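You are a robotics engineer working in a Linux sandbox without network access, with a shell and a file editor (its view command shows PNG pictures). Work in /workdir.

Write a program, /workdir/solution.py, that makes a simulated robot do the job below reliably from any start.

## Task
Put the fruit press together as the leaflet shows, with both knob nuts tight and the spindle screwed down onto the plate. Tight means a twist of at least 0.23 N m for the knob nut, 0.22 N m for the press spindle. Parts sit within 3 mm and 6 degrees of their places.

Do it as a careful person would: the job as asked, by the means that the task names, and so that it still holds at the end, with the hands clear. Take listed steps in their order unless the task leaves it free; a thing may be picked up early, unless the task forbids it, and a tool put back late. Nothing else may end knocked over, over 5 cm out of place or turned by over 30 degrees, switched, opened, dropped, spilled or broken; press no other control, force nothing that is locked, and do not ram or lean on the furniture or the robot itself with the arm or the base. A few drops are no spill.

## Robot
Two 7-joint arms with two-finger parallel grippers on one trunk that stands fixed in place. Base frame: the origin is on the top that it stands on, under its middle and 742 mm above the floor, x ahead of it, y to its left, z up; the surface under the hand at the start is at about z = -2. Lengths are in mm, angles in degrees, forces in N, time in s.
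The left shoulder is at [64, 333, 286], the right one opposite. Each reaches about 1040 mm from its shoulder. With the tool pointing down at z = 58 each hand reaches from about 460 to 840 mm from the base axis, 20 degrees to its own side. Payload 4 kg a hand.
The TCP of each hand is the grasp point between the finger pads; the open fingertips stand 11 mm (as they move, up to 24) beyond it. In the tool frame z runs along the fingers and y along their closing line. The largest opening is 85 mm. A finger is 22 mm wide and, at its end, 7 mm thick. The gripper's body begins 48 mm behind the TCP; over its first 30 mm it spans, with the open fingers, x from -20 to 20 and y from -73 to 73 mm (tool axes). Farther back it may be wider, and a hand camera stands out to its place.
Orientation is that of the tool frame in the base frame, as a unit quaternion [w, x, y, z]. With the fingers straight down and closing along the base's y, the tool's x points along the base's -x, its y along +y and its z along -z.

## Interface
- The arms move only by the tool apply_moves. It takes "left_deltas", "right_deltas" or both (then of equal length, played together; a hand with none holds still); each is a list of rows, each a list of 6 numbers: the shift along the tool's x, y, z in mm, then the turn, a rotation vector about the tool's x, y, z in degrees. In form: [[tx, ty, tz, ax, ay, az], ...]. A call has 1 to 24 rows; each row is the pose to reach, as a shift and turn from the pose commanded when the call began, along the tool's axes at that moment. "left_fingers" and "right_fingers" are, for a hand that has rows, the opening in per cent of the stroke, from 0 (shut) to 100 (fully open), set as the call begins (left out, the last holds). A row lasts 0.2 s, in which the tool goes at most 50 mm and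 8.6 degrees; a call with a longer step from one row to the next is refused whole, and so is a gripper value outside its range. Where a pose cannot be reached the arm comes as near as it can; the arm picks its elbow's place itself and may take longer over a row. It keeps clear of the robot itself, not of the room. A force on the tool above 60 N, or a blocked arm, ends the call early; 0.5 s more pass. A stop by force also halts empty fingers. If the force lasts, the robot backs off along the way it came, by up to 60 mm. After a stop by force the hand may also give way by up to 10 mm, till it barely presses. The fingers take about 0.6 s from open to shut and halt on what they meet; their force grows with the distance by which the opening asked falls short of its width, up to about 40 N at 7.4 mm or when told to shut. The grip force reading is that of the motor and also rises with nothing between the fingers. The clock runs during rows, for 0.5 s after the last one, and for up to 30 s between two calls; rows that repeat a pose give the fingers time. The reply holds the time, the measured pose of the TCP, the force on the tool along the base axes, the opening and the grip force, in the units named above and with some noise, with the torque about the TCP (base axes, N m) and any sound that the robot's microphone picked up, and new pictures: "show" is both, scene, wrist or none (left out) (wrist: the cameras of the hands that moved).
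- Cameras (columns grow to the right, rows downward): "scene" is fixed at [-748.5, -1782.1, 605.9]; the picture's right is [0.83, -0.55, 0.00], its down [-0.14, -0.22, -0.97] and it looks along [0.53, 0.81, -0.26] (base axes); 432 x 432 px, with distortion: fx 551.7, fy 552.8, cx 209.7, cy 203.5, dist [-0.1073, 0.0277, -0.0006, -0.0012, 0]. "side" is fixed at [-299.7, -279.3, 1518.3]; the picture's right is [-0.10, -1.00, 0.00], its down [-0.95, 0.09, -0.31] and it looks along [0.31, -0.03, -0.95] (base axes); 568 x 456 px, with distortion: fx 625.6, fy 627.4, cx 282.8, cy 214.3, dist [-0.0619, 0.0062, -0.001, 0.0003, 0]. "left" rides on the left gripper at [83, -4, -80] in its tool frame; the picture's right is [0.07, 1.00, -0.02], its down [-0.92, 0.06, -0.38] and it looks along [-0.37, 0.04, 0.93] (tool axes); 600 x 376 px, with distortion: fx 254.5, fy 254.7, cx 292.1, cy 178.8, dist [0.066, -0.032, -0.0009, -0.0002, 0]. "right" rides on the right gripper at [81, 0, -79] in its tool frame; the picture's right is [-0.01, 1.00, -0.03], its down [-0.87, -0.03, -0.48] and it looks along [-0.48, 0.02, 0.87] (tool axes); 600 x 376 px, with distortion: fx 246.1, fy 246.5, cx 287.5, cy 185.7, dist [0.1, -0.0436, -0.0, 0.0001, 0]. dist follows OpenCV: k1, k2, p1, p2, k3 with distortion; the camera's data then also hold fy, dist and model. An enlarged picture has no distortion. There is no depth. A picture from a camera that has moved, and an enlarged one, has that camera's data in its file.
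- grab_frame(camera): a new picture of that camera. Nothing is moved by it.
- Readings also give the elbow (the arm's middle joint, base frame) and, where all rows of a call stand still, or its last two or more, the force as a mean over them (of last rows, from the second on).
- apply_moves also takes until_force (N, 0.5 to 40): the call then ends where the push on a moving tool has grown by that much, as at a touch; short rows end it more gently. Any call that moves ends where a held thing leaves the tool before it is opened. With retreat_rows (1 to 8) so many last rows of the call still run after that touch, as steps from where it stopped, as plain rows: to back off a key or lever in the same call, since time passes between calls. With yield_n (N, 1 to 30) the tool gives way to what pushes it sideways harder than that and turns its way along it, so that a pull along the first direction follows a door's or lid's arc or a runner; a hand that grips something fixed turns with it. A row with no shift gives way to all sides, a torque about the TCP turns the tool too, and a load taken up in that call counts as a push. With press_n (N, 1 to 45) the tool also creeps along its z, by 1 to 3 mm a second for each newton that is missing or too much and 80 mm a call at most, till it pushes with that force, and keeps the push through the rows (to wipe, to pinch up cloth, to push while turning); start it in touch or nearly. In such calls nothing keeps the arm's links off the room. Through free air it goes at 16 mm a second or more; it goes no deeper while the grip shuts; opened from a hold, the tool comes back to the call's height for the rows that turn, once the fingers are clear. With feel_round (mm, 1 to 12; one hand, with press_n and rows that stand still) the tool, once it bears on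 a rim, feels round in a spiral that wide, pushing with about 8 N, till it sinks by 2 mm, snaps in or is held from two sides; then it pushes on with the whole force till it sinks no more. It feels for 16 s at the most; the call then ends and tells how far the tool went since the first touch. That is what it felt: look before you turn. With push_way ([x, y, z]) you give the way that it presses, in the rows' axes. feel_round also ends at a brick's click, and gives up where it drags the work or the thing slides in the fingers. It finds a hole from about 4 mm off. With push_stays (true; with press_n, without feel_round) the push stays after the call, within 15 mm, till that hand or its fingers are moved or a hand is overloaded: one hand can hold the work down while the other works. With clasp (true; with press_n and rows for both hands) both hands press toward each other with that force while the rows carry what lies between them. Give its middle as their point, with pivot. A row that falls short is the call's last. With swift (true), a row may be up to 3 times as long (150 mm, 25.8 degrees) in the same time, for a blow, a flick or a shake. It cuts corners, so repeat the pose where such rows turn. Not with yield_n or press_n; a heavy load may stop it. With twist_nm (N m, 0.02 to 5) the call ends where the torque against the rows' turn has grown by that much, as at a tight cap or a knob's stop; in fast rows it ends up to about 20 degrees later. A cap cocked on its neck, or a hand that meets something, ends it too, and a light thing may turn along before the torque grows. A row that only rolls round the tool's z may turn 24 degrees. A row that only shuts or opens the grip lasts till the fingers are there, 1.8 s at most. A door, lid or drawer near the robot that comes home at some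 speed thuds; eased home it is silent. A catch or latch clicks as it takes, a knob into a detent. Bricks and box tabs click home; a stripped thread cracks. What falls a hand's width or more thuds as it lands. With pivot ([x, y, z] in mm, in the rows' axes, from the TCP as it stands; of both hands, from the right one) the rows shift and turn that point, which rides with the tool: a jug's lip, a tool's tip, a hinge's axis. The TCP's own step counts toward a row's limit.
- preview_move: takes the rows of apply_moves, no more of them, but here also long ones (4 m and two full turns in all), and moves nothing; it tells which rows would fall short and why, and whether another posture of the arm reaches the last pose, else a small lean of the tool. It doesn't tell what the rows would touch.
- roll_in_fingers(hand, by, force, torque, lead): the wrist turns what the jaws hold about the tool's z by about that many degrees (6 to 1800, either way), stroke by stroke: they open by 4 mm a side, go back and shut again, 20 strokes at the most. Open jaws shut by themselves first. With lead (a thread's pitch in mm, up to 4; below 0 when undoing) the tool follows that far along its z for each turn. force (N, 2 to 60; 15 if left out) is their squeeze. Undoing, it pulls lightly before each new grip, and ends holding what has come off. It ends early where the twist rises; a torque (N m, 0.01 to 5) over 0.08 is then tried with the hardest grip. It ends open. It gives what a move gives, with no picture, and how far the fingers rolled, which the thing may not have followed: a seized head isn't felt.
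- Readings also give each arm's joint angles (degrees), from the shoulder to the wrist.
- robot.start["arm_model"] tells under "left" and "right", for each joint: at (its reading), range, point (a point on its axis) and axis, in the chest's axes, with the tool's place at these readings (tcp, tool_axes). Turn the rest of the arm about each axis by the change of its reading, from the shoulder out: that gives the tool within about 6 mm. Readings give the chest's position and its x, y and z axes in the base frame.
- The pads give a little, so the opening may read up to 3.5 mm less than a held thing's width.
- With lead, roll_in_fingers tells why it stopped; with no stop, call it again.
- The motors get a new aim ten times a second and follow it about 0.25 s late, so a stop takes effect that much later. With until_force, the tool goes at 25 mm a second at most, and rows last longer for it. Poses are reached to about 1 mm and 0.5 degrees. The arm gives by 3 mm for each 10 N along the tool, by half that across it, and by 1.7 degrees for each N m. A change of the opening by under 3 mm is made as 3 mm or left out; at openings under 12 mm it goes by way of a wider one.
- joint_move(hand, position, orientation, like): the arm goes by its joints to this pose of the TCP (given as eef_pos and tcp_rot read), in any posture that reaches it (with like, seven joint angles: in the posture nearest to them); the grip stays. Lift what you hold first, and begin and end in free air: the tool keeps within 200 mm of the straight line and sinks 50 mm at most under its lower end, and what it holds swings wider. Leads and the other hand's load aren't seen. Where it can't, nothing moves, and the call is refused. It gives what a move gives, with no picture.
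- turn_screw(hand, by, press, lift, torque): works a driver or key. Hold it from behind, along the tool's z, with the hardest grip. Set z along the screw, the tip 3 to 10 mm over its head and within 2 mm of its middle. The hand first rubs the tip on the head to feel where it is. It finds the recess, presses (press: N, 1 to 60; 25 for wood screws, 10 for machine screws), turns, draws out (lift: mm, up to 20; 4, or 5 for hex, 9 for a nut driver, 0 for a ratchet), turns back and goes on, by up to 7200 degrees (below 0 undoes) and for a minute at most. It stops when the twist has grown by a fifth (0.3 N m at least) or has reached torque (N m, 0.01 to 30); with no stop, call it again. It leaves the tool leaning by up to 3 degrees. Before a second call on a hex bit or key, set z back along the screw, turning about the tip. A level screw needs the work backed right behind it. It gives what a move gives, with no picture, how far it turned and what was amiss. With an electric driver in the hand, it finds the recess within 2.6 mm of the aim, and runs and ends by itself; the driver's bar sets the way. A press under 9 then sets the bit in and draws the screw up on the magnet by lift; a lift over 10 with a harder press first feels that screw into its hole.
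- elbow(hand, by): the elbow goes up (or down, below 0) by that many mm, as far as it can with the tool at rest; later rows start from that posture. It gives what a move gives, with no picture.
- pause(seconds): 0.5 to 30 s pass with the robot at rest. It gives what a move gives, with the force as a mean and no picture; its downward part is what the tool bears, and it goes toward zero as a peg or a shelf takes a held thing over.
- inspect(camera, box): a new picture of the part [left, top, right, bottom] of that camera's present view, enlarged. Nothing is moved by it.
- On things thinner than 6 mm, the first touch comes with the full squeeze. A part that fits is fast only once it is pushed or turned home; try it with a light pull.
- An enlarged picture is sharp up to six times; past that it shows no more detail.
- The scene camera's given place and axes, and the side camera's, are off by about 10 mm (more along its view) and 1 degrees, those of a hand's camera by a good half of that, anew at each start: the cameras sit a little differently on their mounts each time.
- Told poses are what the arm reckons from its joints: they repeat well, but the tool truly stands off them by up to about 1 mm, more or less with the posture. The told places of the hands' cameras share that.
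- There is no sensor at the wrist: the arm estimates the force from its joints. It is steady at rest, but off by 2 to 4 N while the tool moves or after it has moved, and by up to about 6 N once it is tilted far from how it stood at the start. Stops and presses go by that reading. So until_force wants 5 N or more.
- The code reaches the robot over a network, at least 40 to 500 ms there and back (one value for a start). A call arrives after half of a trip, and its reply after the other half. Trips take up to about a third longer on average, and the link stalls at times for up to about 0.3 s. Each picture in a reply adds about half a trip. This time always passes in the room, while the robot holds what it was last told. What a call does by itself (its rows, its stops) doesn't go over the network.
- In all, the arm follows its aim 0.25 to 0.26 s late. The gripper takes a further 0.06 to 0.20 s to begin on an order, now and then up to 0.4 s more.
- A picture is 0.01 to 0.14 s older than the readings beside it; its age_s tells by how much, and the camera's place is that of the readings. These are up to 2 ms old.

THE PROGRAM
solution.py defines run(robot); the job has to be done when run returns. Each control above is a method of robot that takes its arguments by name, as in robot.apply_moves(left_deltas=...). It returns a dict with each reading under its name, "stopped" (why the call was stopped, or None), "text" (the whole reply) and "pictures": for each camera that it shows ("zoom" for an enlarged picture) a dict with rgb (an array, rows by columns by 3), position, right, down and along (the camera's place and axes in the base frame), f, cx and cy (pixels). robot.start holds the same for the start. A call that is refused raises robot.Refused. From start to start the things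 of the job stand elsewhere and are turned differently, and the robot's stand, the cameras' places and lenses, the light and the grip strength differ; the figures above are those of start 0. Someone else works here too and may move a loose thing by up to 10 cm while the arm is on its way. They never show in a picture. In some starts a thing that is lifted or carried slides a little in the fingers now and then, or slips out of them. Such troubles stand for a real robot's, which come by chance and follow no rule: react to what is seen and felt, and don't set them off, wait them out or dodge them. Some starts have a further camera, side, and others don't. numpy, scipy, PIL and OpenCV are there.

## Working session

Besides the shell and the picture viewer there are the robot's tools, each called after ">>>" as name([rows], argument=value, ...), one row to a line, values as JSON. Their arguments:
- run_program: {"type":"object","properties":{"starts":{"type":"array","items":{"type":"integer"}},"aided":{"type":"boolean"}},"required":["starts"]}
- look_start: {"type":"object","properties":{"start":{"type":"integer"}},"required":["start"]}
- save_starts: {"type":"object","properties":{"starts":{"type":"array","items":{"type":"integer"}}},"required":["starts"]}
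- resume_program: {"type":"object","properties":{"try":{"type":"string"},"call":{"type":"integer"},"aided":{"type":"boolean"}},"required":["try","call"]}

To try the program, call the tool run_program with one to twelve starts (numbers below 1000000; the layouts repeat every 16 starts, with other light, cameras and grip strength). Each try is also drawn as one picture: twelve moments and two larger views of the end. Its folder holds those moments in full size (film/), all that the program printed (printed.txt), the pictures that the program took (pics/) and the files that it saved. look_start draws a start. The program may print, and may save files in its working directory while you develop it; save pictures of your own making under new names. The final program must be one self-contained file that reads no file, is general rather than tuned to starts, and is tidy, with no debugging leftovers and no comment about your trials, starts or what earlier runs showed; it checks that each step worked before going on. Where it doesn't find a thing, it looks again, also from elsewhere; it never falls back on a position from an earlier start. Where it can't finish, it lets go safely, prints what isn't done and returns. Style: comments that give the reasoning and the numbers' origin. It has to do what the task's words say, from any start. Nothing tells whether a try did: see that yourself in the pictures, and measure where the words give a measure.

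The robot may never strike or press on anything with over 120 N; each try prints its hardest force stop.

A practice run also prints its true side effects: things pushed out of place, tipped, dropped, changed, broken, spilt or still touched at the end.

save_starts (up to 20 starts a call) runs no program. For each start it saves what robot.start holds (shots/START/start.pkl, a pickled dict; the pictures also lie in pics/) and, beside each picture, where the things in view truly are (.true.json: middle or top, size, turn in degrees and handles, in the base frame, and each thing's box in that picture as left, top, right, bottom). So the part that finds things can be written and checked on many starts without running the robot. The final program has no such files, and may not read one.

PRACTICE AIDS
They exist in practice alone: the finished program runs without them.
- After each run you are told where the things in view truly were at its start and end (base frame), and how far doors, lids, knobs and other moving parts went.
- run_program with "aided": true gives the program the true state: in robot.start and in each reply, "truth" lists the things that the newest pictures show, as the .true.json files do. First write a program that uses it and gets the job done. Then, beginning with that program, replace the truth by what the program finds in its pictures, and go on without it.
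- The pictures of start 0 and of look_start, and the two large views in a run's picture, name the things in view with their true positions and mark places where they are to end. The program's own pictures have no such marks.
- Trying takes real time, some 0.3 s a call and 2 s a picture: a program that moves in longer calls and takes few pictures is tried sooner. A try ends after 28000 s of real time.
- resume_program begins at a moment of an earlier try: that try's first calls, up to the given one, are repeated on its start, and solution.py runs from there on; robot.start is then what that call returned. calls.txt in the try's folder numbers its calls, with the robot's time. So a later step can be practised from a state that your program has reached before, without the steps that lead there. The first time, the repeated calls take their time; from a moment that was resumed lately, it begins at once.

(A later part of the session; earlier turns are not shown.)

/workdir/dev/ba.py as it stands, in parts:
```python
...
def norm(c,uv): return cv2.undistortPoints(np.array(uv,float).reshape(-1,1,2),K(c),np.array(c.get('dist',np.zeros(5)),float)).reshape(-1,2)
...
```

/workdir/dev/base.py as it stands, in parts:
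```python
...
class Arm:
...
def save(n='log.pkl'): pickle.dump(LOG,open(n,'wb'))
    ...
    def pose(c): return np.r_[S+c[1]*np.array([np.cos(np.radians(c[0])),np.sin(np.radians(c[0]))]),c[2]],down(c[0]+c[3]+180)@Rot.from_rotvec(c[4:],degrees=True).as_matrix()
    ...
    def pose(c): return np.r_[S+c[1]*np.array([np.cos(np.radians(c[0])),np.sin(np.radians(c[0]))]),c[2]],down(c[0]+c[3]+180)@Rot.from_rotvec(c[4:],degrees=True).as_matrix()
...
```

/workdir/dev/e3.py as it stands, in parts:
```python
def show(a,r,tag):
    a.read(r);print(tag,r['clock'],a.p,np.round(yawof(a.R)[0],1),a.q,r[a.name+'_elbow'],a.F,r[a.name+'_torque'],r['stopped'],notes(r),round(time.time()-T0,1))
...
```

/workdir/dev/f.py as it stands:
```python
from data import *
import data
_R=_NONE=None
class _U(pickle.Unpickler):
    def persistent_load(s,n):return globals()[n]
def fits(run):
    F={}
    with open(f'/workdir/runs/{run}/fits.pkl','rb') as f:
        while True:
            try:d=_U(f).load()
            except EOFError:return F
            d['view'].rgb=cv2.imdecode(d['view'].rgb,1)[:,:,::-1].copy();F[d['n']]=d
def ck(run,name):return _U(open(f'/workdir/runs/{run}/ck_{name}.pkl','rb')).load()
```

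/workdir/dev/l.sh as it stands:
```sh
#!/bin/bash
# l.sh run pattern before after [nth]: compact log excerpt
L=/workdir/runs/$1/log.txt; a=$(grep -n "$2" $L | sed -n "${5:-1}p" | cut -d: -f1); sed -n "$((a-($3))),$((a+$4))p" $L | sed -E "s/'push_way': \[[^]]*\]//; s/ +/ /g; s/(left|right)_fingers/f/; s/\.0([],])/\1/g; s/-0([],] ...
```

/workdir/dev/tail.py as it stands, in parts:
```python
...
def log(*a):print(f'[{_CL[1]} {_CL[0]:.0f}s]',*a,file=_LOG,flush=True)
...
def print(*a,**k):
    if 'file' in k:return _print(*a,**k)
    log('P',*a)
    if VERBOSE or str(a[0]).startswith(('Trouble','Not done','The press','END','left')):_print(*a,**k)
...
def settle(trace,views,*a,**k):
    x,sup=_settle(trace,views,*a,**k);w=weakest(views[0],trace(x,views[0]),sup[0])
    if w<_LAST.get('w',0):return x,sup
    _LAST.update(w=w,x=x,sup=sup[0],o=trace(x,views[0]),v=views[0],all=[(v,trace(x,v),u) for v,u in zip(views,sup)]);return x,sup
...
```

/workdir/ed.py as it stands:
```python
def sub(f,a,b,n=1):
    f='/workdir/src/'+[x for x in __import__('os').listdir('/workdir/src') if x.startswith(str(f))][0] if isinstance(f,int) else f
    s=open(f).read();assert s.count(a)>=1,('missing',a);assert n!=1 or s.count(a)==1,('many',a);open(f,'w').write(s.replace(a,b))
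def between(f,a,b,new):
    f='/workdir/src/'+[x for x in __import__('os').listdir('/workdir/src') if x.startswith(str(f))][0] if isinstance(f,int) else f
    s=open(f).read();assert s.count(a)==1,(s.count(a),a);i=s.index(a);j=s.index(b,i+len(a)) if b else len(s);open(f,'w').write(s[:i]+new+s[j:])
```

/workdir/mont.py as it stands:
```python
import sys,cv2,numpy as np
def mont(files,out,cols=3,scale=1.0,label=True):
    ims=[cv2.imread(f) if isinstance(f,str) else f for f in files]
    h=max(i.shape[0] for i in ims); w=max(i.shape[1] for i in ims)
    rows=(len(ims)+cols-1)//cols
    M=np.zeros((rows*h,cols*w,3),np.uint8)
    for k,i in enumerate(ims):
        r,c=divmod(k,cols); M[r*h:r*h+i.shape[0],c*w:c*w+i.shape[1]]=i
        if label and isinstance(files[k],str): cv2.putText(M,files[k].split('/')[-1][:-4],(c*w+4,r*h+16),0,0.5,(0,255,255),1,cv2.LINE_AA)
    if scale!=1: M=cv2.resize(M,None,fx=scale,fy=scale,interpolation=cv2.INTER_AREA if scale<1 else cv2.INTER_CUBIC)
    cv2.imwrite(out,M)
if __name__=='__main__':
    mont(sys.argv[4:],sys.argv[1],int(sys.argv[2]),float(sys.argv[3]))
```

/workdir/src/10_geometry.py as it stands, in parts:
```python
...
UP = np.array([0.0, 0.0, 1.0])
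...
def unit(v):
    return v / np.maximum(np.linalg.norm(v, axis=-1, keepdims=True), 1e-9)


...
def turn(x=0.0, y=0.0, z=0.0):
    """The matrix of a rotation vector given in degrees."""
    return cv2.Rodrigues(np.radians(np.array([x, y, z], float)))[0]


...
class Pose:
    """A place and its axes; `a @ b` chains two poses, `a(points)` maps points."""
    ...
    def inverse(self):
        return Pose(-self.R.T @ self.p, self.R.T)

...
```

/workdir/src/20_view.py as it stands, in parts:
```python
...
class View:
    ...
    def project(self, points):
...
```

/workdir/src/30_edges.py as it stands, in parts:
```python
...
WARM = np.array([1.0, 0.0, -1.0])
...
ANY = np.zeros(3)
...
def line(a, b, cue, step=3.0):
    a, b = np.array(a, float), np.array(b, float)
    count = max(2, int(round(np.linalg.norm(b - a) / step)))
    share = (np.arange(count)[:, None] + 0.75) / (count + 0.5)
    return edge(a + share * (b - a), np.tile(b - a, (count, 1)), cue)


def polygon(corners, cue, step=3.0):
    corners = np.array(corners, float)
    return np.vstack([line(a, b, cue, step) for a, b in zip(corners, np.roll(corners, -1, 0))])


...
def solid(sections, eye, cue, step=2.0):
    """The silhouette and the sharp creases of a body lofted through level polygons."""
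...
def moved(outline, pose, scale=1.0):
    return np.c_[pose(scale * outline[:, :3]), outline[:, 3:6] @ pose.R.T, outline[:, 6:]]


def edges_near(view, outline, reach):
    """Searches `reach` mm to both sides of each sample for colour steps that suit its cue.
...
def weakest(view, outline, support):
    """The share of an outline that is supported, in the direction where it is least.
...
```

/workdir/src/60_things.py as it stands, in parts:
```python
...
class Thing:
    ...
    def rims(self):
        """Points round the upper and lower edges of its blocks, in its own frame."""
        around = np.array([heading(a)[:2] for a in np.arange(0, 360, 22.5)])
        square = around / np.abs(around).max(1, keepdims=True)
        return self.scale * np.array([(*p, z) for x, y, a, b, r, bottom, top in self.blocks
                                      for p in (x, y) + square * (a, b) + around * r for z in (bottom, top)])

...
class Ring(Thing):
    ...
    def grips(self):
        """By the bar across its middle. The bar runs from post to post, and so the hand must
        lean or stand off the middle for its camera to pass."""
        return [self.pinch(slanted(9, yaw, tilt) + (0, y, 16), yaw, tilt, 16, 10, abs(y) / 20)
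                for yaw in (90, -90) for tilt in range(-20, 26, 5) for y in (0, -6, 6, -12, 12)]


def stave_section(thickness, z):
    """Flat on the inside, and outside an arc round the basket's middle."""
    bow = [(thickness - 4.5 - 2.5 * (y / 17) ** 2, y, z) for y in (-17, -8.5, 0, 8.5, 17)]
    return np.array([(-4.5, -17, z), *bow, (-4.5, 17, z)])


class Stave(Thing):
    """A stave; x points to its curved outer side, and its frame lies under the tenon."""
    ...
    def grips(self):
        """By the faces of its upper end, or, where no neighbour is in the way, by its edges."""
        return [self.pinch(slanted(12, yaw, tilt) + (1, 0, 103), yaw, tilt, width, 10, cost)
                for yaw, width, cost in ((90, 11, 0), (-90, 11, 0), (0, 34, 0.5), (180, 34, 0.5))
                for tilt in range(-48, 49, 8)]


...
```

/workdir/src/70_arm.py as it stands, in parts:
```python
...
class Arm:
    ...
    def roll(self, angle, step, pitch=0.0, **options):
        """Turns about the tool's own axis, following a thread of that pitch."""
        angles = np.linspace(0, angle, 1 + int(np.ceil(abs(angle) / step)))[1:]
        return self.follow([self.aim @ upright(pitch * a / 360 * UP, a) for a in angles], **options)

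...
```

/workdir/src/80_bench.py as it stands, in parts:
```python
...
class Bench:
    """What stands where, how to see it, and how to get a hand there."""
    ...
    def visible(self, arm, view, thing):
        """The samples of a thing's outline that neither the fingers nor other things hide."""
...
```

```bash
cd /workdir && cat > dev/st.py <<'EOF'
import re,sys,glob,collections
import numpy as np
D=collections.defaultdict(lambda:collections.defaultdict(list))
for f in sorted(sum((glob.glob(f'/workdir/runs/{r}_*/log.txt') for r in sys.argv[1:]),[])):
    key=None
    for l in open(f):
        m=re.search(r'TAKE (.*?) \[.*cost (\S+) grip .* yaw (\S+) tilt (\S+)',l)
        if m:
            y=int(m[3]);key=(m[1],('face' if abs(y)==90 else 'out' if y==0 else 'in') if m[1]=='stave' else '',int(m[4]));n=0;held=False;D[key]['n'].append(1);D[key]['sink'].append(0)
        if 'STEP' in l:key=None
        if not key:continue
        m=re.search(r'fit \d+ '+key[0]+r' (HELD)? (\d\.\d\d) ',l)
        if m:
            held|=bool(m[1]);n+=1
            D[key]['held' if m[1] else 'after' if held else 'far' if n==1 else 'near' if n==2 else 'x'].append(float(m[2]))
        if held and ('until_force' in l or ('press_n' in l and re.search(r'0\.0\]\)',l))):D[key]['sink'][-1]+=1
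for k in sorted(D):
    d=D[k];print(*k,'n',len(d['n']),*[f"{p} {min(d[p]):.2f}/{np.median(d[p]):.2f}" for p in('far','near','held','after') if d[p]],'sinks',[s for s in d['sink'] if s!=1])
EOF
python3 dev/st.py 046
```

```text
cross beam  -20 n 2 far 0.86/0.89 near 0.88/0.90 held 0.77/0.89 after 0.74/0.80 sinks []
cross beam  -10 n 1 far 0.92/0.92 near 0.89/0.89 held 0.86/0.92 after 0.70/0.70 sinks []
cross beam  0 n 3 far 0.82/0.89 near 0.89/0.91 held 0.83/0.91 after 0.70/0.73 sinks []
iron hoop  0 n 7 far 0.71/0.85 near 0.01/0.78 held 0.27/0.79 after 0.53/0.87 sinks [0, 25, 7, 9, 4, 11, 6]
knob nut  -30 n 1 far 0.94/0.94 near 0.95/0.95 held 0.92/0.92 sinks [2]
knob nut  -20 n 2 far 0.96/0.96 near 0.95/0.95 held 0.94/0.95 after 0.96/0.96 sinks [2]
knob nut  0 n 7 far 0.96/0.96 near 0.96/0.96 held 0.94/0.96 after 0.96/0.96 sinks [2, 2, 2, 2, 2, 2, 2]
press spindle  0 n 7 far 0.02/0.87 near 0.06/0.90 held 0.06/0.85 after 0.31/0.57 sinks [2, 9, 9, 8, 18, 0, 2]
pressing plate  0 n 8 far 0.68/0.81 near 0.66/0.84 held 0.60/0.67 sinks [2, 2, 2, 2, 2, 0, 2, 2]
stave face -40 n 4 far 0.71/0.74 near 0.58/0.67 held 0.27/0.56 after 0.77/0.81 sinks []
stave face -32 n 11 far 0.44/0.69 near 0.26/0.63 held 0.32/0.57 after 0.69/0.81 sinks [0, 0, 24]
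stave face -24 n 2 far 0.59/0.68 near 0.44/0.57 held 0.45/0.61 after 0.74/0.76 sinks []
stave face -16 n 4 far 0.57/0.71 near 0.46/0.58 held 0.25/0.57 after 0.64/0.71 sinks [4]
stave face -8 n 9 far 0.72/0.80 near 0.69/0.78 held 0.42/0.63 after 0.51/0.67 sinks []
stave face 0 n 22 far 0.56/0.81 near 0.52/0.80 held 0.33/0.67 after 0.58/0.78 sinks [2]
stave face 32 n 1 far 0.49/0.49 near 0.34/0.34 sinks [0]
stave in -24 n 1 far 0.54/0.54 near 0.55/0.55 held 0.31/0.46 after 0.60/0.60 sinks [4]
stave in -16 n 1 far 0.47/0.47 near 0.50/0.50 held 0.34/0.38 after 0.55/0.55 sinks []
stave ring  0 n 3 far 0.96/0.98 near 0.96/0.97 held 0.88/0.93 after 0.97/0.97 sinks []
stave ring  5 n 4 far 0.97/0.97 near 0.98/0.99 held 0.85/0.91 after 0.93/0.97 sinks []
stave ring  10 n 1 far 0.97/0.97 near 0.99/0.99 held 0.84/0.93 after 0.98/0.98 sinks []
```

```bash
cd /workdir && grep -E "fit [0-9]+ stave (HELD)? 0\.[0-4]" runs/046_*/log.txt | sed -E 's/runs.046_start//; s/.log.txt:\[[^]]*\]//; s/ +/ /g; s/ at .*TRUE-fit//; s/ x \[[^]]*\]//' | awk '{k=$1; c[k]++; if(c[k]<=9)print}' | cut -c1-70 | paste - - 
```

```text
0 fit 55 stave HELD 0.43 255 [-0.2, -0.5, -0.3] tilt 0	3 fit 23 stave HELD 0.40 222 [0.3, -0.1, -0.9] tilt 0
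3 fit 24 stave HELD 0.45 231 [0.5, 1.9, 8.3] tilt 0	3 fit 25 stave HELD 0.39 259 [-3.1, -0.1, 7.3] tilt 2
3 fit 26 stave HELD 0.34 266 [-1.5, -0.3, 8.8] tilt 2	3 fit 28 stave HELD 0.34 261 [-3.1, 0.2, 7.7] tilt 2
3 fit 29 stave HELD 0.33 265 [-1.8, -0.0, 8.0] tilt 2	3 fit 30 stave HELD 0.27 205 [-1.8, -0.2, 7.9] tilt 2
3 fit 31 stave HELD 0.28 212 [-2.6, -0.2, 8.1] tilt 2	3 fit 70 stave HELD 0.47 148 [0.4, 0.4, -0.1] tilt 0
4 fit 23 stave HELD 0.45 179 [0.0, -0.5, -0.1] tilt 0	4 fit 48 stave HELD 0.33 195 [-0.5, 0.5, -0.1] tilt 3
4 fit 58 stave HELD 0.45 196 [0.1, -0.1, -0.0] tilt 0	5 fit 23 stave HELD 0.47 247 [0.8, -0.3, -1.1] tilt 0
5 fit 30 stave 0.45 285 [-0.9, 0.9, -1.8] tilt 0	5 fit 31 stave HELD 0.32 242 [-0.6, 2.3, -3.9] tilt 1
5 fit 40 stave HELD 0.31 195 [1.0, 0.3, 0.4] tilt 0	5 fit 41 stave HELD 0.37 195 [1.2, 0.3, 0.6] tilt 0
5 fit 42 stave HELD 0.43 195 [1.6, 0.6, -0.3] tilt 0	5 fit 44 stave HELD 0.46 195 [1.6, 0.7, 0.2] tilt 1
5 fit 46 stave HELD 0.46 198 [0.8, 0.6, -0.1] tilt 1	5 fit 48 stave HELD 0.48 201 [1.4, 0.7, -0.3] tilt 1
6 fit 39 stave HELD 0.45 203 [0.2, -1.5, 2.1] tilt 2	7 fit 14 stave 0.46 224 [2.0, -1.4, 0.6] tilt 0
7 fit 21 stave 0.44 235 [2.7, -0.9, 0.6] tilt 0	7 fit 22 stave 0.26 235 [2.5, -1.1, 0.4] tilt 0
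7 fit 24 stave 0.47 235 [2.2, -0.6, 0.4] tilt 0	7 fit 25 stave 0.32 235 [2.0, -0.9, 0.1] tilt 0
7 fit 27 stave 0.49 261 [1.2, -0.0, 0.4] tilt 0	7 fit 28 stave 0.34 261 [1.2, -0.1, 0.4] tilt 0
8 fit 14 stave 0.44 209 [-1.0, 0.2, 0.7] tilt 0	8 fit 15 stave HELD 0.45 228 [-1.2, 1.6, -0.6] tilt 0
8 fit 21 stave 0.47 190 [-0.1, 0.0, 1.0] tilt 0	8 fit 23 stave HELD 0.46 189 [0.3, -0.3, 0.9] tilt 0
8 fit 24 stave HELD 0.36 191 [0.1, -2.0, 0.2] tilt 1	8 fit 25 stave HELD 0.34 191 [-2.4, 5.6, -0.9] tilt 1
8 fit 27 stave HELD 0.36 191 [0.1, -1.9, -0.1] tilt 1	8 fit 28 stave HELD 0.40 191 [0.2, -2.5, 0.5] tilt 1
8 fit 29 stave HELD 0.43 179 [-0.3, -1.3, 1.0] tilt 0	
```

```bash
cd /workdir && cat > dev/sv.py <<'EOF'
from f import *
import sys,os
def load():
    p='/workdir/dev/stave_fits.pkl'
    A={}
    for run in sorted(x for x in os.listdir('/workdir/runs') if x.startswith('046')):
        with open(f'/workdir/runs/{run}/fits.pkl','rb') as f:
            while True:
                try:d=f_U(f).load()
                except EOFError:break
                if d['thing'].name=='stave':A[int(run.split('start')[1]),d['n']]=d
    return A
from f import _U as f_U
def rgb(d):
    v=d['view']
    if v.rgb.ndim<3:v.rgb=cv2.imdecode(v.rgb,1)[:,:,::-1].copy()
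    return v.rgb
def crop(d,o=None,su=None,H=430,gain=1.0):
    v=d['view'];im=np.clip(255*(rgb(d)[:,:,::-1]/255.)**0.7,0,255).astype(np.uint8).copy();t=d['thing']
    px=v.project(d['pose'](t.rims()));lo=np.maximum(px.min(0)-25,0).astype(int);hi=np.minimum(px.max(0)+25,v.size).astype(int)
    if o is not None:
        for p,u in zip(v.project(o[:,:3]),su):cv2.circle(im,tuple(np.round(p*16).astype(int).tolist()),16,(0,255,0) if u>0 else (0,0,255),-1,cv2.LINE_AA,4)
    im=im[lo[1]:hi[1],lo[0]:hi[0]];k=H/im.shape[0];return cv2.resize(im,None,fx=k,fy=k,interpolation=cv2.INTER_AREA)[:H]
if __name__=='__main__':
    A=load();print(len(A))
    cv2.imwrite('/workdir/v/a.png',np.hstack([crop(A[k]) for k in [(3,23),(3,24),(5,40),(7,22),(8,23),(0,55)]]))
EOF
cd dev && python3 sv.py; cat ../src/20_view.py | head -50
```

```text
440
# ------------------------------------------------------------------------------ pictures

class View:
    """A hand camera's picture. `mount` is the correction to the camera's told pose."""

    def __init__(self, picture, mount, tool):
        self.rgb = np.asarray(picture["rgb"], np.uint8)
        axes = np.array([picture["right"], picture["down"], picture["along"]], float).T
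        self.told = Pose(picture["position"], Rotation.from_matrix(axes).as_matrix())
        self.eye = self.told @ mount
        self.tool = tool
        self.f = np.array([picture["f"], picture.get("fy", picture["f"])], float)
        # cx and cy count from the picture's corner, array indices from a pixel's middle.
        self.centre = np.array([picture["cx"], picture["cy"]], float) - 0.5
        self.dist = np.array(picture.get("dist", np.zeros(5)), float)
        self.size = np.array(self.rgb.shape[1::-1])

    def project(self, points):
        v = (np.asarray(points, float) - self.eye.p) @ self.eye.R
        n = v[..., :2] / np.maximum(v[..., 2:], 1.0)
        if self.dist.any():
            k1, k2, p1, p2, _ = self.dist
            x, y = np.clip(n[..., 0], -2, 2), np.clip(n[..., 1], -2, 2)
            r2 = np.minimum(x * x + y * y, 3.0)  # the polynomial folds back outside the picture
            n = n * (1 + k1 * r2 + k2 * r2 * r2)[..., None] + np.stack(
                [2 * p1 * x * y + p2 * (r2 + 2 * x * x), p1 * (r2 + 2 * y * y) + 2 * p2 * x * y], -1)
        return n * self.f + self.centre

    def contains(self, pixels, border=0.0):
        return ((pixels >= border) & (pixels <= self.size - 1 - border)).all(-1)

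    def rays(self, pixels):
        """Unit directions of pixels, in the camera's own axes."""
        matrix = np.array([[self.f[0], 0, self.centre[0]], [0, self.f[1], self.centre[1]], [0, 0, 1]])
        flat = cv2.undistortPoints(np.reshape(pixels, (-1, 1, 2)).astype(float), matrix, self.dist)
        return unit(np.c_[flat[:, 0], np.ones(len(flat))])

    def colours(self, pixels):
        """The colours at a two-dimensional array of pixels."""
        return cv2.remap(self.rgb.astype(np.float32), pixels.astype(np.float32), None,
                         cv2.INTER_LINEAR, borderMode=cv2.BORDER_REPLICATE)

    def fingers(self):
        """Mask of the open fingers, from their stated size with 10 mm to spare."""
        mask = np.zeros(self.rgb.shape[:2], np.uint8)
        for side in (-1, 1):
            corners = [(x, side * y, z) for x in (-21, 21) for y, z in ((33, 21), (66, 21), (0, -45), (95, -45))]
            hull = cv2.convexHull(self.project(self.tool(corners)).astype(np.int32))
            cv2.fillConvexPoly(mask, hull, 1)
        return mask
```

View /workdir/v/a.png

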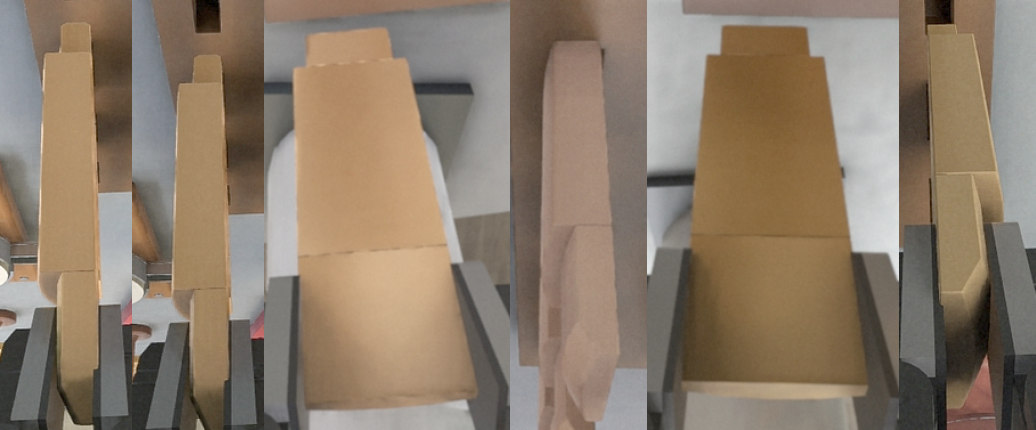

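```bash
cd /workdir && cat dev/data.py | head -20; cat > dev/sv2.py <<'EOF'
from sv import *
class FA:pass
def vis(d,pose=None):
    b=Bench.__new__(Bench);b.things=d['things'];a=FA();a.opening=d['opening'];t=d['thing'];old=t.pose;t.pose=pose or d['pose'];rgb(d);o=b.visible(a,d['view'],t);t.pose=old;return o
def sup(d,o,tol=0.6):
    _,_,off,s=edges_near(d['view'],o,1.3);return (s*(abs(off)<tol)).max(1)>0.3
if __name__=='__main__':
    A=load();I=[]
    for k in [(3,23),(3,24),(5,40),(7,22),(8,23),(0,55)]:
        o=vis(A[k]);I.append(crop(A[k],o,sup(A[k],o),620))
    cv2.imwrite('/workdir/v/a.png',np.hstack(I))
EOF
cd dev && python3 sv2.py
```

```text
import glob,pickle,os,sys,json,time
src=''.join(open(f).read() for f in sorted(glob.glob('/workdir/src/*.py')))
exec(compile(src,'src','exec'))
sys.path.append('/workdir')
from mont import mont
np.set_printoptions(suppress=True,precision=2,linewidth=200)
def load(run):
    L=pickle.load(open(f'{run}/log.pkl','rb'))
    for c in L:
        if c['rgb'].ndim<3:c['rgb']=cv2.imdecode(c['rgb'],1)
    return L
SUR={int(r.split('start')[1]):r for r in glob.glob('/workdir/runs/00[89]_start*')}
def mounts(k,force=False):
    f=f'/workdir/dev/mount{k}.npy'
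    if force or not os.path.exists(f):
        L=load(SUR[k]);M=[]
        for a in('left','right'):
            t=time.time();V=[View(c,Pose(),Pose(c['p'],c['R'])) for c in L if c['arm']==a]
            m,n=calibrate(V);M.append(np.r_[m.p,turn_vector(m.R)]);print(k,a,M[-1],n,round(time.time()-t,1))
        np.save(f,M)
```

View /workdir/v/a.png

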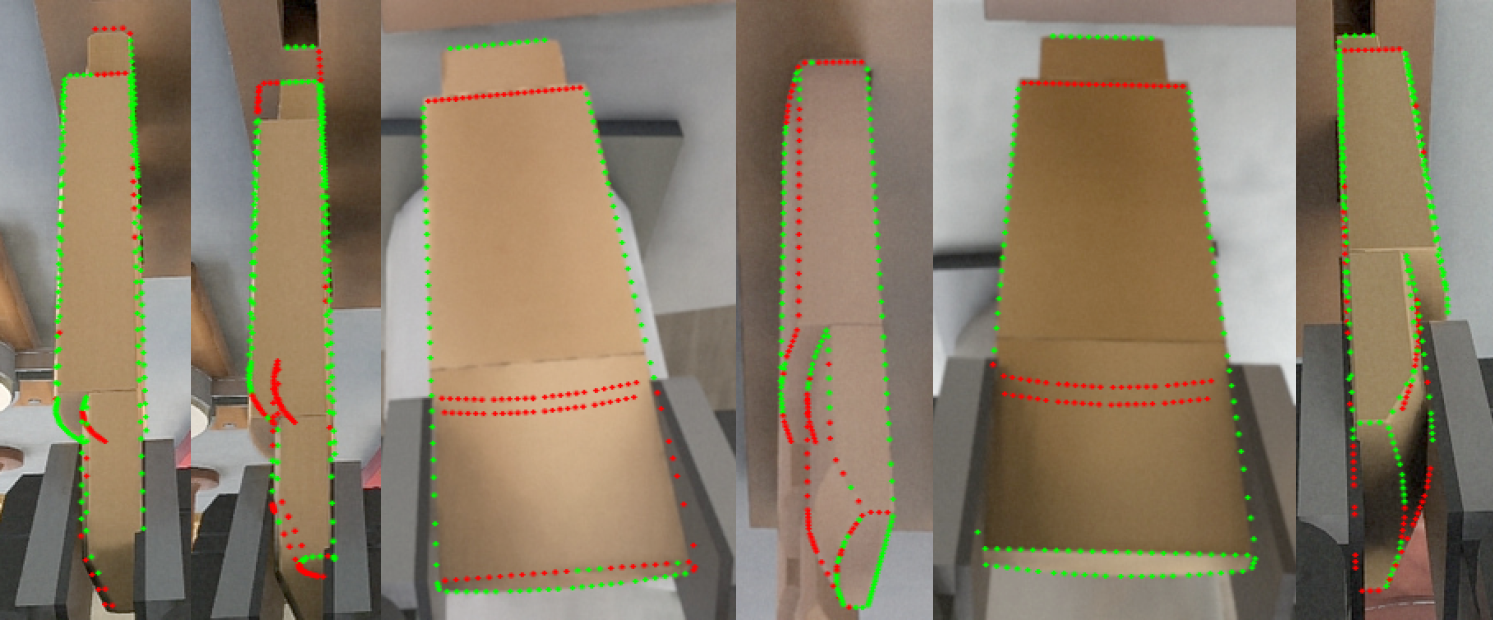

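```bash
cd /workdir && cat > dev/sv3.py <<'EOF'
from sv2 import *
import sys
LV=((15.6, 18), (15.6, 85), (11, 85), (11, 108), (6.5, 118))
def inside(p,m=0.25):
    x,y,z=np.moveaxis(p,-1,0)
    th=np.interp(z,[l[1] for l in LV],[l[0] for l in LV])-2.5*(y/17)**2
    return (x>-4.5+m)&(z>m)&(z<118-m)&np.where(z<18+m,(abs(y)<12-m)&(x<4.5-m),(abs(y)<17-m)&(x<th-4.5-m))
OLD=Stave.outline
def make(cue,crease):
    def outline(self,eye):
        body=[stave_section(*l) for l in LV]
        tenon = np.array([(-4.5, -12, 0), (4.5, -12, 0), (4.5, 12, 0), (-4.5, 12, 0)])
        o=np.vstack([solid(body,eye,WARM,1.5),solid([tenon,tenon+18*UP],eye,WARM,1.0)])
        cr=~o[:,6:].any(1);o[:,6:]=cue;o[cr,6:]=0
        d=unit(eye-o[:,:3])[:,None]
        front=inside(o[:,None,:3]+d*np.arange(1,60,1.)[:,None]).any(1);back=inside(o[:,None,:3]-d*np.arange(1,60,1.)[:,None]).any(1)
        return o[~front&(~back|(cr&crease&(o[:,2]==118)))]
    return outline
def refit(d,guesses,spread,reach):
    t=d['thing'];frame=d['frame'] or t.pose;v=d['view'];o=vis(d,t.pose);R=[]
    ch=lambda x:frame@Pose(x[:3],turn(*x[3:]))@frame.inverse()
    if len(o)<15:return [(t.pose,0.)]
    for g in np.array(guesses,float):
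        x,s=settle(lambda x,view:moved(o,ch(g+x)),[v],spread,reach);R.append((ch(g+x)@t.pose,weakest(v,moved(o,ch(g+x)),s[0])))
    return R
def err(d,pose):
    m=pose(d['thing'].scale*np.array((3.2,0,59)));T=[t for t in d['truth'] if t['name']=='stave'];t=min(T,key=lambda t:np.linalg.norm(t['centre']-m));return pose.R.T@(t['centre']-m)
if __name__=='__main__':
    A=load()
    for name,f in (('old',OLD),('warm',make(WARM,False)),('any',make(ANY,False)),('any+cr',make(ANY,True)),('mix',make(np.array([.9,.6,-1.]),False)),('mix+cr',make(np.array([.9,.6,-1.]),True))):
        Stave.outline=f;R={0:[],1:[]}
        for k,d in A.items():
            if np.linalg.norm(err(d,d['thing'].pose))>4 or (k[0]==8 and k[1]>24):continue
            sp=(0.25,*d['spread'][1:]) if d['held'] else d['spread']
            p,s=refit(d,[[0]*6],sp,d['reach'])[0];R[d['held']].append((s,*err(d,p),*k))
        for h in R:
            r=np.array(R[h]);e=np.linalg.norm(r[:,1:4],axis=1);print(name,'held' if h else 'stand',len(r),'seen',np.percentile(r[:,0],[0,2,10,50]),'mean',r[:,1:4].mean(0),'sd',r[:,1:4].std(0),'big',(e>2).sum(),r[np.argsort(r[:,0])[:3],4:].astype(int).tolist())
EOF
cd dev && time python3 sv3.py
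```

```text
old stand 159 seen [0.26 0.4  0.54 0.77] mean [ 0.12 -0.03  0.19] sd [0.42 0.79 0.5 ] big 7 [[7, 22], [7, 25], [7, 28]]
old held 204 seen [0.27 0.33 0.47 0.64] mean [0.08 0.1  0.05] sd [0.51 0.72 0.77] big 11 [[5, 65], [5, 66], [5, 40]]
warm stand 159 seen [0.2  0.3  0.47 0.84] mean [0.11 0.04 0.17] sd [0.44 0.83 0.52] big 8 [[0, 14], [0, 30], [5, 21]]
warm held 204 seen [0.34 0.43 0.55 0.77] mean [0.05 0.09 0.19] sd [0.52 0.76 0.67] big 13 [[5, 66], [5, 65], [3, 70]]
any stand 159 seen [0.34 0.52 0.79 0.89] mean [0.11 0.02 0.14] sd [0.44 0.75 0.53] big 9 [[8, 13], [7, 28], [5, 21]]
any held 204 seen [0.47 0.55 0.7  0.87] mean [0.11 0.09 0.24] sd [0.48 0.71 0.76] big 14 [[3, 70], [5, 65], [5, 23]]
any+cr stand 159 seen [0.36 0.54 0.82 0.91] mean [ 0.11 -0.01  0.14] sd [0.42 0.73 0.52] big 8 [[5, 21], [7, 28], [5, 29]]
any+cr held 204 seen [0.44 0.61 0.71 0.85] mean [0.11 0.08 0.18] sd [0.47 0.71 0.73] big 10 [[5, 65], [5, 66], [5, 23]]
mix stand 159 seen [0.2  0.32 0.54 0.84] mean [0.09 0.02 0.15] sd [0.43 0.77 0.53] big 9 [[0, 14], [0, 30], [5, 28]]
mix held 204 seen [0.12 0.26 0.41 0.65] mean [0.01 0.1  0.1 ] sd [0.51 0.8  0.77] big 19 [[0, 72], [4, 48], [0, 15]]
mix+cr stand 159 seen [0.36 0.47 0.61 0.86] mean [ 0.09 -0.01  0.14] sd [0.42 0.74 0.53] big 8 [[7, 28], [5, 21], [6, 44]]
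mix+cr held 204 seen [0.15 0.39 0.49 0.66] mean [0.01 0.12 0.06] sd [0.5  0.78 0.75] big 15 [[4, 48], [0, 72], [4, 49]]
real	1m11.779s
user	1m10.213s
sys	0m1.586s
```

```bash
cd /workdir && cat > dev/sv4.py <<'EOF'
from sv3 import *
np.set_printoptions(precision=1)
A=load();Stave.outline=make(ANY,True);I=[]
for k,d in A.items():
    if np.linalg.norm(err(d,d['thing'].pose))>4 or (k[0]==8 and k[1]>24):continue
    sp=(0.25,*d['spread'][1:]) if d['held'] else d['spread']
    p,s=refit(d,[[0]*6],sp,d['reach'])[0];e=err(d,p);T=d['view'].tool
    if np.linalg.norm(e)>1.9 or s<0.6:print(k,'H' if d['held'] else ' ',f'{s:.2f}',e,'prior',err(d,d['thing'].pose),'eye',p.inverse()(d['view'].eye.p).round(),'tilt',round(np.degrees(np.arcsin(T.R[2,0]))),'tool',T.p[:2].round())
    if k in[(7,22),(7,28),(5,21),(5,29),(5,65),(5,23),(8,15)]:
        d['pose']=p;o=vis(d);I.append(crop(d,o,sup(d,o),620))
cv2.imwrite('/workdir/v/a.png',np.hstack(I))
EOF
cd dev && python3 sv4.py | sed -E 's/ +/ /g'
```

```text
(1, 30) 0.56 [-0.4 0.9 -0.1] prior [-0.4 1. 0.3] eye [ -0. 114. 154.] tilt -40 tool [170. 0.]
(5, 13) 0.90 [ 0.4 -1.5 -1.3] prior [ 1.1 1.9 -1.3] eye [ -4. 107. 220.] tilt -24 tool [ 197. -410.]
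(5, 21) 0.36 [ 0.4 0.8 -1.9] prior [-2.1 -0.7 -1.3] eye [ -4. 117. 203.] tilt -32 tool [ 241. -296.]
(5, 23) H 0.58 [ 0.8 -0.3 -0.9] prior [ 0.8 -0.9 -1.2] eye [ -6. 115. 136.] tilt -32 tool [ 238. -297.]
(5, 29) 0.50 [ 0.5 -0.9 -1.8] prior [ 2.1 1.6 -1.3] eye [ -5. 113. 204.] tilt -32 tool [ 193. -363.]
(5, 30) 0.60 [ 0.7 -1.2 -1.8] prior [ 0.6 -0.6 -1.7] eye [ -5. 115. 172.] tilt -32 tool [ 191. -366.]
(5, 65) H 0.44 [ 1.1 -1.9 2.8] prior [ 0.7 -0.9 2.4] eye [ 7. -99. 177.] tilt -12 tool [401. -84.]
(5, 66) H 0.44 [ 1. -1.9 2.6] prior [ 0.7 -0.9 2.4] eye [ 7. -99. 176.] tilt -12 tool [401. -84.]
(5, 68) H 0.80 [-0.1 -1.7 2.1] prior [ 0.2 -1.6 1.9] eye [ 8. -90. 182.] tilt -7 tool [398. -80.]
(5, 69) H 0.77 [ 1. -1.7 1.8] prior [ 0.7 -1.9 1.6] eye [ 8. -91. 182.] tilt -7 tool [396. -80.]
(6, 39) H 0.60 [0. 2.3 2.4] prior [-0.1 1.8 -0.2] eye [ 6. 86. 186.] tilt -8 tool [156. 135.]
(6, 40) H 0.80 [-0. 2.5 2.9] prior [-0.1 1.7 2.4] eye [ 6. 86. 186.] tilt -8 tool [268. 324.]
(6, 42) H 0.70 [0.5 1.7 2.9] prior [0.5 2.4 3.1] eye [ 6. 87. 185.] tilt -7 tool [268. 324.]
(6, 43) H 0.82 [-0.1 2. 3.3] prior [0. 2. 3.1] eye [ 7. 85. 187.] tilt -7 tool [270. 325.]
(7, 13) 0.86 [-0.3 2.6 0.7] prior [1.1 2. 0.8] eye [-11. 103. 228.] tilt -16 tool [ 217. -338.]
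(7, 14) 0.87 [-0.3 2.1 0.7] prior [-0.3 2.7 0.8] eye [ -9. 102. 196.] tilt -16 tool [ 216. -339.]
(7, 16) H 0.88 [1. 1.9 0.2] prior [ 1.3 1.6 -0.3] eye [ -9. 103. 158.] tilt -17 tool [ 432. -146.]
(7, 21) 0.87 [ 0.8 -2.1 0.3] prior [ 0. -1.7 0.8] eye [ 12. -116. 197.] tilt -32 tool [ 328. -358.]
(7, 22) 0.65 [ 0.6 -2. 0.2] prior [ 1. -2.6 0.6] eye [ 11. -115. 166.] tilt -32 tool [ 326. -358.]
(7, 24) 0.90 [ 0.8 -1.8 0.3] prior [ 0.6 -1.4 0.6] eye [ 11. -116. 197.] tilt -32 tool [ 327. -359.]
(7, 28) 0.46 [ 0.6 -1.1 0.4] prior [ 0.7 -1. 0.4] eye [ -9. 24. 253.] tilt 32 tool [ 328. -359.]
(8, 13) 0.54 [1.4 0.2 0.8] prior [ 1.2 -1. 1.1] eye [ -3. 108. 212.] tilt -24 tool [ 227. -402.]
(8, 18) H 0.76 [-0.6 2.1 1.4] prior [0.1 1.4 1.2] eye [ -6. 106. 144.] tilt -24 tool [ 402. -148.]
(8, 24) H 0.69 [-1.9 0.3 0.2] prior [-1.7 0.4 0.3] eye [-98. -6. 157.] tilt -15 tool [ 348. -115.]
```

View /workdir/v/a.png

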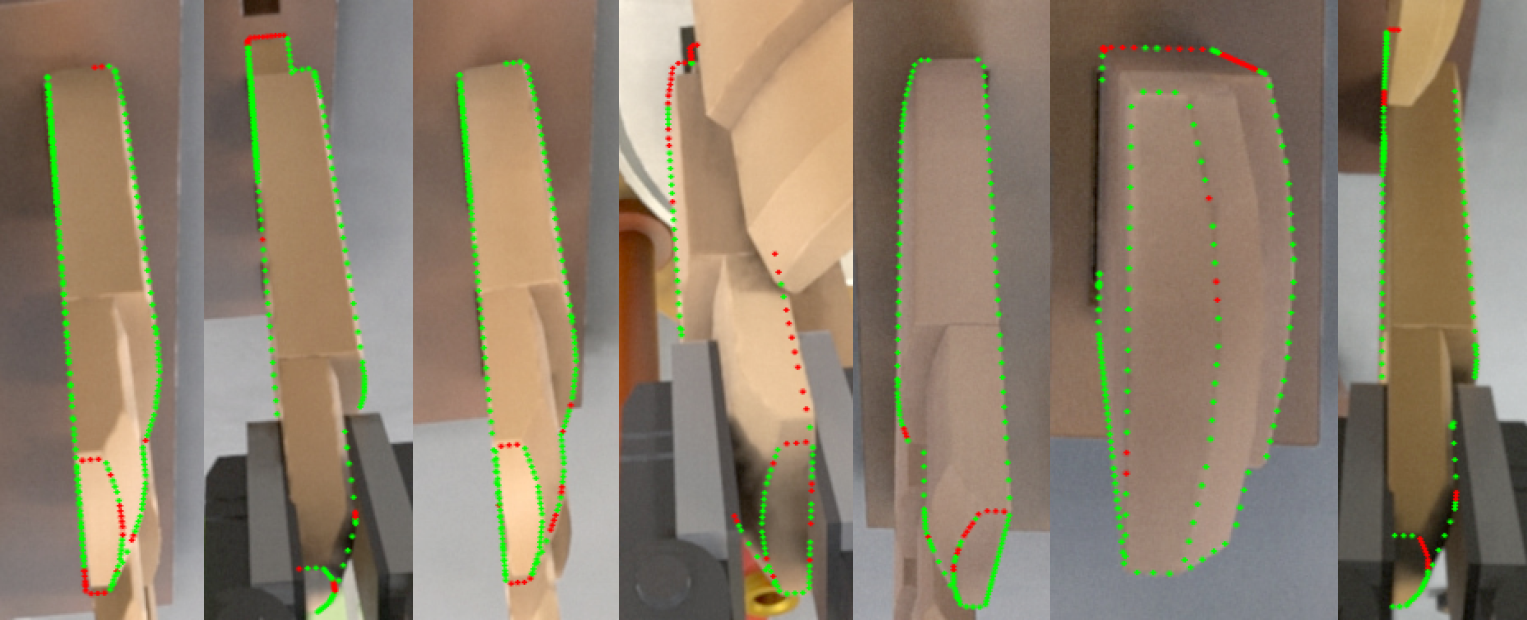

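```bash
cd /workdir && cat > /tmp/e.py <<'EOF'
import sys;sys.path.insert(0,'/workdir')
from ed import *
between(60,'''    pattern = polygon(stave_section(6.5, TOP), WARM)''','''    def grips(self):
        """By the faces''','''    PROFILE = np.array([(15.6, TENON), (15.6, SHOULDER), (11, SHOULDER), (11, 108), (6.5, TOP)])  # thickness, height
    pattern = polygon(stave_section(6.5, TOP), WARM)

    def encloses(self, points):
        """Whether points of its own frame lie a quarter of a millimetre or more within its body."""
        x, y, z = np.moveaxis(points, -1, 0)
        outside = np.interp(z, self.PROFILE[:, 1], self.PROFILE[:, 0]) - 4.5 - 2.5 * (y / 17) ** 2
        return np.min([x + 4.5, outside - x, 17 - np.abs(y), z - self.TENON, self.TOP - z], axis=0) > 0.25

    def outline(self, eye):
        """Its silhouette, its top face and the seam at the shoulder; the other creases hardly show."""
        tenon = np.array([(-4.5, -12, 0), (4.5, -12, 0), (4.5, 12, 0), (-4.5, 12, 0)])
        tenon = solid([tenon, tenon + self.TENON * UP], eye, 1.2)
        seam = stave_section(11, self.SHOULDER)[[5, 6, 0, 1]]
        edges = np.vstack([solid([stave_section(*level) for level in self.PROFILE], eye, 1.5), tenon[tenon[:, 2] < 16],
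                           *[line(a, b, ANY, 1.5) for a, b in zip(seam, seam[1:])]])
        sight = unit(eye - edges[:, :3])[:, None] * np.arange(1, 60)[:, None]
        hidden, backed = (self.encloses(edges[:, None, :3] + way * sight).any(1) for way in (1, -1))
        level = (edges[:, 2] == self.TOP) | (edges[:, 2] == self.SHOULDER) & (edges[:, 0] < 4)
        return edges[~hidden & (level | ~backed)]

''')
between(30,'def solid(','def moved(','''def solid(sections, eye, step):
    """The silhouette and the sharp creases of a body lofted through level polygons."""
    faces = [sections[0][::-1], sections[-1]] + [
        np.array([lower[i - 1], lower[i], upper[i], upper[i - 1]])
        for lower, upper in zip(sections, sections[1:]) for i in range(len(lower))]
    normals = {}
    for face in faces:
        area = np.cross(face, np.roll(face, -1, 0)).sum(0)
        if np.linalg.norm(area) > 1:
            normals.update({(tuple(a), tuple(b)): unit(area) for a, b in zip(face, np.roll(face, -1, 0))})
    lines = []
    for (a, b), normal in normals.items():
        beyond = normals.get((b, a), normal)
        if normal @ (eye - a) > 0 and (beyond @ (eye - a) <= 0 or normal @ beyond < 0.7 and a < b):
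            lines.append(line(a, b, ANY, step if a[2] == b[2] else 2 * step))
    return np.vstack(lines)


''')
EOF
python3 /tmp/e.py; grep -n "solid(" src/*.py | wc -l; cat > dev/sv5.py <<'EOF'
from sv3 import *
A=load();R={0:[],1:[]};S=[];rng=np.random.default_rng(0)
slid=[(x,0,z,0,sw*1.5,0) for x in (0,-4,4) for z in (0,-5,-10) for sw in (0,-2,2)]
for i,(k,d) in enumerate(A.items()):
    if np.linalg.norm(err(d,d['thing'].pose))>4 or (k[0]==8 and k[1]>24):continue
    sp=(0.25,*d['spread'][1:]) if d['held'] else d['spread']
    p,s=refit(d,[[0]*6],sp,d['reach'])[0];R[d['held']].append((s,*err(d,p),*k))
    if d['held'] and (i%3==0 or s<0.7):
        F=d['frame'];row=[]
        for x in (np.zeros(6),np.array([rng.normal()*1.5,0,rng.uniform(1,10),0,rng.normal()*2,0])):
            d['thing'].pose=F@Pose(x[:3],turn(*x[3:]))@F.inverse()@p
            a=refit(d,[[0]*6],sp,4)[0];b=max(refit(d,slid,(1,*sp[1:]),4),key=lambda f:f[1])
            row+=[a[1],np.linalg.norm(a[0].p-p.p),b[1],np.linalg.norm(b[0].p-p.p),np.linalg.norm((b[0].p-p.p)[:2])]
        S.append([*k,*x[::2],*row])
for h in R:
    r=np.array(R[h]);e=np.linalg.norm(r[:,1:4],axis=1);print('held' if h else 'stand',len(r),'seen',np.percentile(r[:,0],[0,2,10,50]),'mean',r[:,1:4].mean(0),'sd',r[:,1:4].std(0),'big',(e>2).sum(),r[np.argsort(r[:,0])[:3],4:].astype(int).tolist())
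S=np.array(S);np.save('slides.npy',S);print(len(S))
u=S[:,5:10];print('unslid: gain',np.percentile(u[:,2]-u[:,0],[50,90,100]),'far wide',[(round(a,2),round(b,2),round(e,1)) for a,_,b,e,_ in u.tolist() if e>2.5])
w=S[:,10:];bad=w[:,1]>2.5
print('slid: narrow wrong',bad.sum(),'its score',np.percentile(w[bad,0],[10,50,90,100]),'gain',np.percentile((w[:,2]-w[:,0])[bad],[0,10,25,50]),'wide err',np.percentile(w[:,3],[50,90,100]),'xy',np.percentile(w[:,4],[50,90,100]))
EOF
cd dev && time python3 sv5.py
```

```text
3
stand 159 seen [0.5  0.66 0.77 0.91] mean [ 0.11 -0.01  0.15] sd [0.41 0.71 0.51] big 7 [[8, 14], [7, 28], [5, 21]]
held 204 seen [0.4  0.63 0.69 0.82] mean [0.12 0.09 0.19] sd [0.46 0.71 0.79] big 12 [[5, 66], [5, 65], [6, 40]]
85
unslid: gain [0.01 0.11 0.43] far wide [(0.71, 0.84, 2.9), (0.91, 0.91, 2.6), (0.68, 0.72, 3.7), (0.71, 0.71, 2.8), (0.48, 0.79, 3.9), (0.39, 0.82, 4.1), (0.66, 0.78, 3.7), (0.86, 0.87, 6.0), (0.74, 0.8, 3.0), (0.73, 0.74, 3.2), (0.68, 0.69, 4.7)]
slid: narrow wrong 57 its score [0.11 0.35 0.64 0.79] gain [0.02 0.12 0.3  0.43] wide err [ 1.56  4.05 16.2 ] xy [ 0.52  2.19 16.02]
real	0m51.762s
user	0m50.914s
sys	0m0.735s
```

```bash
cd /workdir && grep -h -B2 "slipped out" runs/0[2-4]*/log.txt | grep -v "^--" | sed -E 's/ +/ /g' | cut -c1-230 | head -20; grep -c "slipped out" runs/0[2-4]*/log.txt | grep -v ":0"
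```

```text
[51 163s] fit 8 stave ring HELD 0.96 195 x [-0.05 0.3 0.4 0. 0.26 0.11] at [350.79 482.56 53.89] yaw -3.9 lean 0.1
[52 165s] apply l (7, [15.2, 0.0, -174.0, 0.0, 0.0, 0.0]) -> [350.9, 489.3, 201.0] F [1.4, -0.4, -0.2] Tz -0.01 op 0.0 65.1 q3 -1.0 q7 128.5 stopped in row 5 (left hand): the held thing left the tool; the commanded pose is now the
[52 165s] P Trouble with the stave ring: the stave ring slipped out of the fingers
[776 1394s] P Trouble with knob nut 2: the right hand did not arrive (out of reach)
[777 1396s] apply r (6, [-14.0, 0.1, -26.5, 0.0, 0.0, 0.0]) -> [270.3, -170.1, 253.9] F [-0.7, -0.7, 0.5] Tz -0.22 op 0.0 26.3 q3 -3.1 q7 40.8 stopped in row 5 (right hand): the held thing left the tool; the commanded pose is now 
[777 1396s] P Trouble with knob nut 2: the knob nut slipped out of the fingers
[493 981s] apply r (4, [0.0, 0.0, 0.0, 0.0, 0.0, 0.0]) {'right_fingers': 0.0} -> [504.0, -349.2, 92.6] F [0.3, -0.1, 1.1] Tz 0.09 op 24.8 39.6 q3 0.2 q7 -16.8 
[494 983s] apply r (7, [0.0, 0.0, -55.0, 0.0, 0.0, 0.0]) -> [503.8, -349.4, 129.5] F [-0.2, -0.5, 0.0] Tz -0.15 op 0.0 32.2 q3 0.3 q7 -16.8 stopped in row 5 (right hand): the held thing left the tool; the commanded pose is now the
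[494 983s] P Trouble with the plate: the pressing plate slipped out of the fingers
runs/024_start2/log.txt:1
runs/046_start4/log.txt:1
runs/046_start5/log.txt:1
```

```bash
cd /workdir && for s in 1 4 6; do grep -A1 -B1 "(23, .*press_n" runs/046_start$s/log.txt | grep -v "^--" | sed -E "s/.*apply . \(([0-9]+), \[([^]]*)\]\).*-> \[[^,]*, [^,]*, ([^]]*)\] F \[[^,]*, [^,]*, ([^]]*)\].*/\1 z\3 F\4/" | paste - - - ; done; dev/l.sh 046_start4 "(23, .*press_n" 3 12
```

```text
13 z222.4 F7.9	23 z221.8 F5.6	6 z221.9 F-11.1
13 z222.1 F7.6	23 z221.5 F7.8	6 z221.5 F-10.4
19 z277.8 F6.2	23 z274.1 F6.7	6 z274.1 F-10.5
13 z223.0 F6.8	23 z223.1 F8.4	6 z227.8 F-1.3
13 z223.2 F7.6	23 z221.7 F6.0	6 z221.7 F-10.6
13 z206.6 F6.5	23 z206.1 F7.2	6 z206.1 F-15.3
13 z206.3 F5.9	23 z205.6 F8.1	6 z205.7 F-10.1
19 z260.6 F8.7	23 z257.0 F7.7	6 z257.1 F-11.7
[458] fit 136 knob nut HELD 0.95 54 x [ 0.02 0.18 0.03 0. 0.69 -0. ] at [ 382.31 -340.95 196.38] yaw 74.6 lean 0.4 TRUE-fit [0.7,1.9,1] tilt 0
[459] r (6,[0.3,0.4,0,0,0,0]) -> [384.5,-335.5,228.3] F [-0.6,-1.3,1.2] Tz -0.07 op 30.0 36.0 
[460] r (13,[0,0,0,0,0,0]) {press_n: 8,} -> [385,-335.3,223] F [-1.1,-0.7,6.8] Tz 0.06 op 30.0 35.4 
[461] r (23,[-11,-1.1,3.7,56.8,0.5,170.8]) {press_n: 8,} -> [380.9,-346.5,223.1] F [-0.1,0.2,8.4] Tz -0.03 op 30.0 35.8 
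[462] r (6,[-2.5,0,-7.6,0,0,0]) -> [380.6,-346.5,227.8] F [-0.8,0.2,-1.3] Tz -0.26 op 30.0 35.5 
[463] r (2,[0.5,-0.1,3.2,-0.1,-0.2,0.4]) -> [381.1,-346.4,224.5] F [-0.6,0.1,1.7] Tz -0.12 op 30.0 35.9 
[464] r (2,[-1.4,0.1,-3.2,0,-0.4,-0.3]) -> [380.5,-345.6,228.4] F [-1.7,0.3,-0.4] Tz -0.42 op 30.0 35.8 
[465] r (24,[-10.6,-0.8,3.5,-57.2,-0.4,-170.7]) -> [384.1,-335.1,228.4] F [-0.8,1.2,0.3] Tz -0.11 op 30.0 36.0 
[466] r (2,[-0.4,-0.2,0,0,0.7,0]) -> [384.5,-335.5,228.5] F [-0.8,0.3,1.4] Tz -0.17 op 30.0 36.1 
[467] fit 137 knob nut HELD 0.95 54 x [ 0.02 0.06 -0.36 0. 0.24 -0. ] at [ 382.85 -340.29 196.26] yaw 74.6 lean 0.2 TRUE-fit [1.1,2.3,1.2] tilt 1
[468] r (6,[-0.3,0.2,0.1,0,0,0]) -> [384.4,-335.6,228.8] F [-1.2,0.5,1.4] Tz 0.04 op 30.0 35.7 
[469] r (6,[-0.1,0.2,0.3,0,0,0]) -> [384.5,-336.1,228.2] F [-1.1,0.1,1.1] Tz 0.04 op 30.0 35.1 
[470] r (13,[0,0,0,0,0,0]) {press_n: 8,} -> [385,-335.8,223.2] F [-4.3,-1.3,7.6] Tz 0.11 op 30.0 35.7 
[471] r (23,[-10.2,-1.3,3.2,54.4,0.8,171.6]) {press_n: 8,} -> [381.7,-344,221.7] F [3.4,4.4,6] Tz -0.06 op 30.0 35.5 
[472] r (6,[-2.4,-0.1,-7.6,0,0,0]) -> [381.7,-344,221.7] F [7.2,3.7,-10.6] Tz -0.11 op 30.0 35.6 
[473] r (4,[0,0,0,0,0,0]) {f: 53.5} -> [381.8,-343.9,221.7] F [0.7,1,2] Tz -0.06 op 46.0 0.1 
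```

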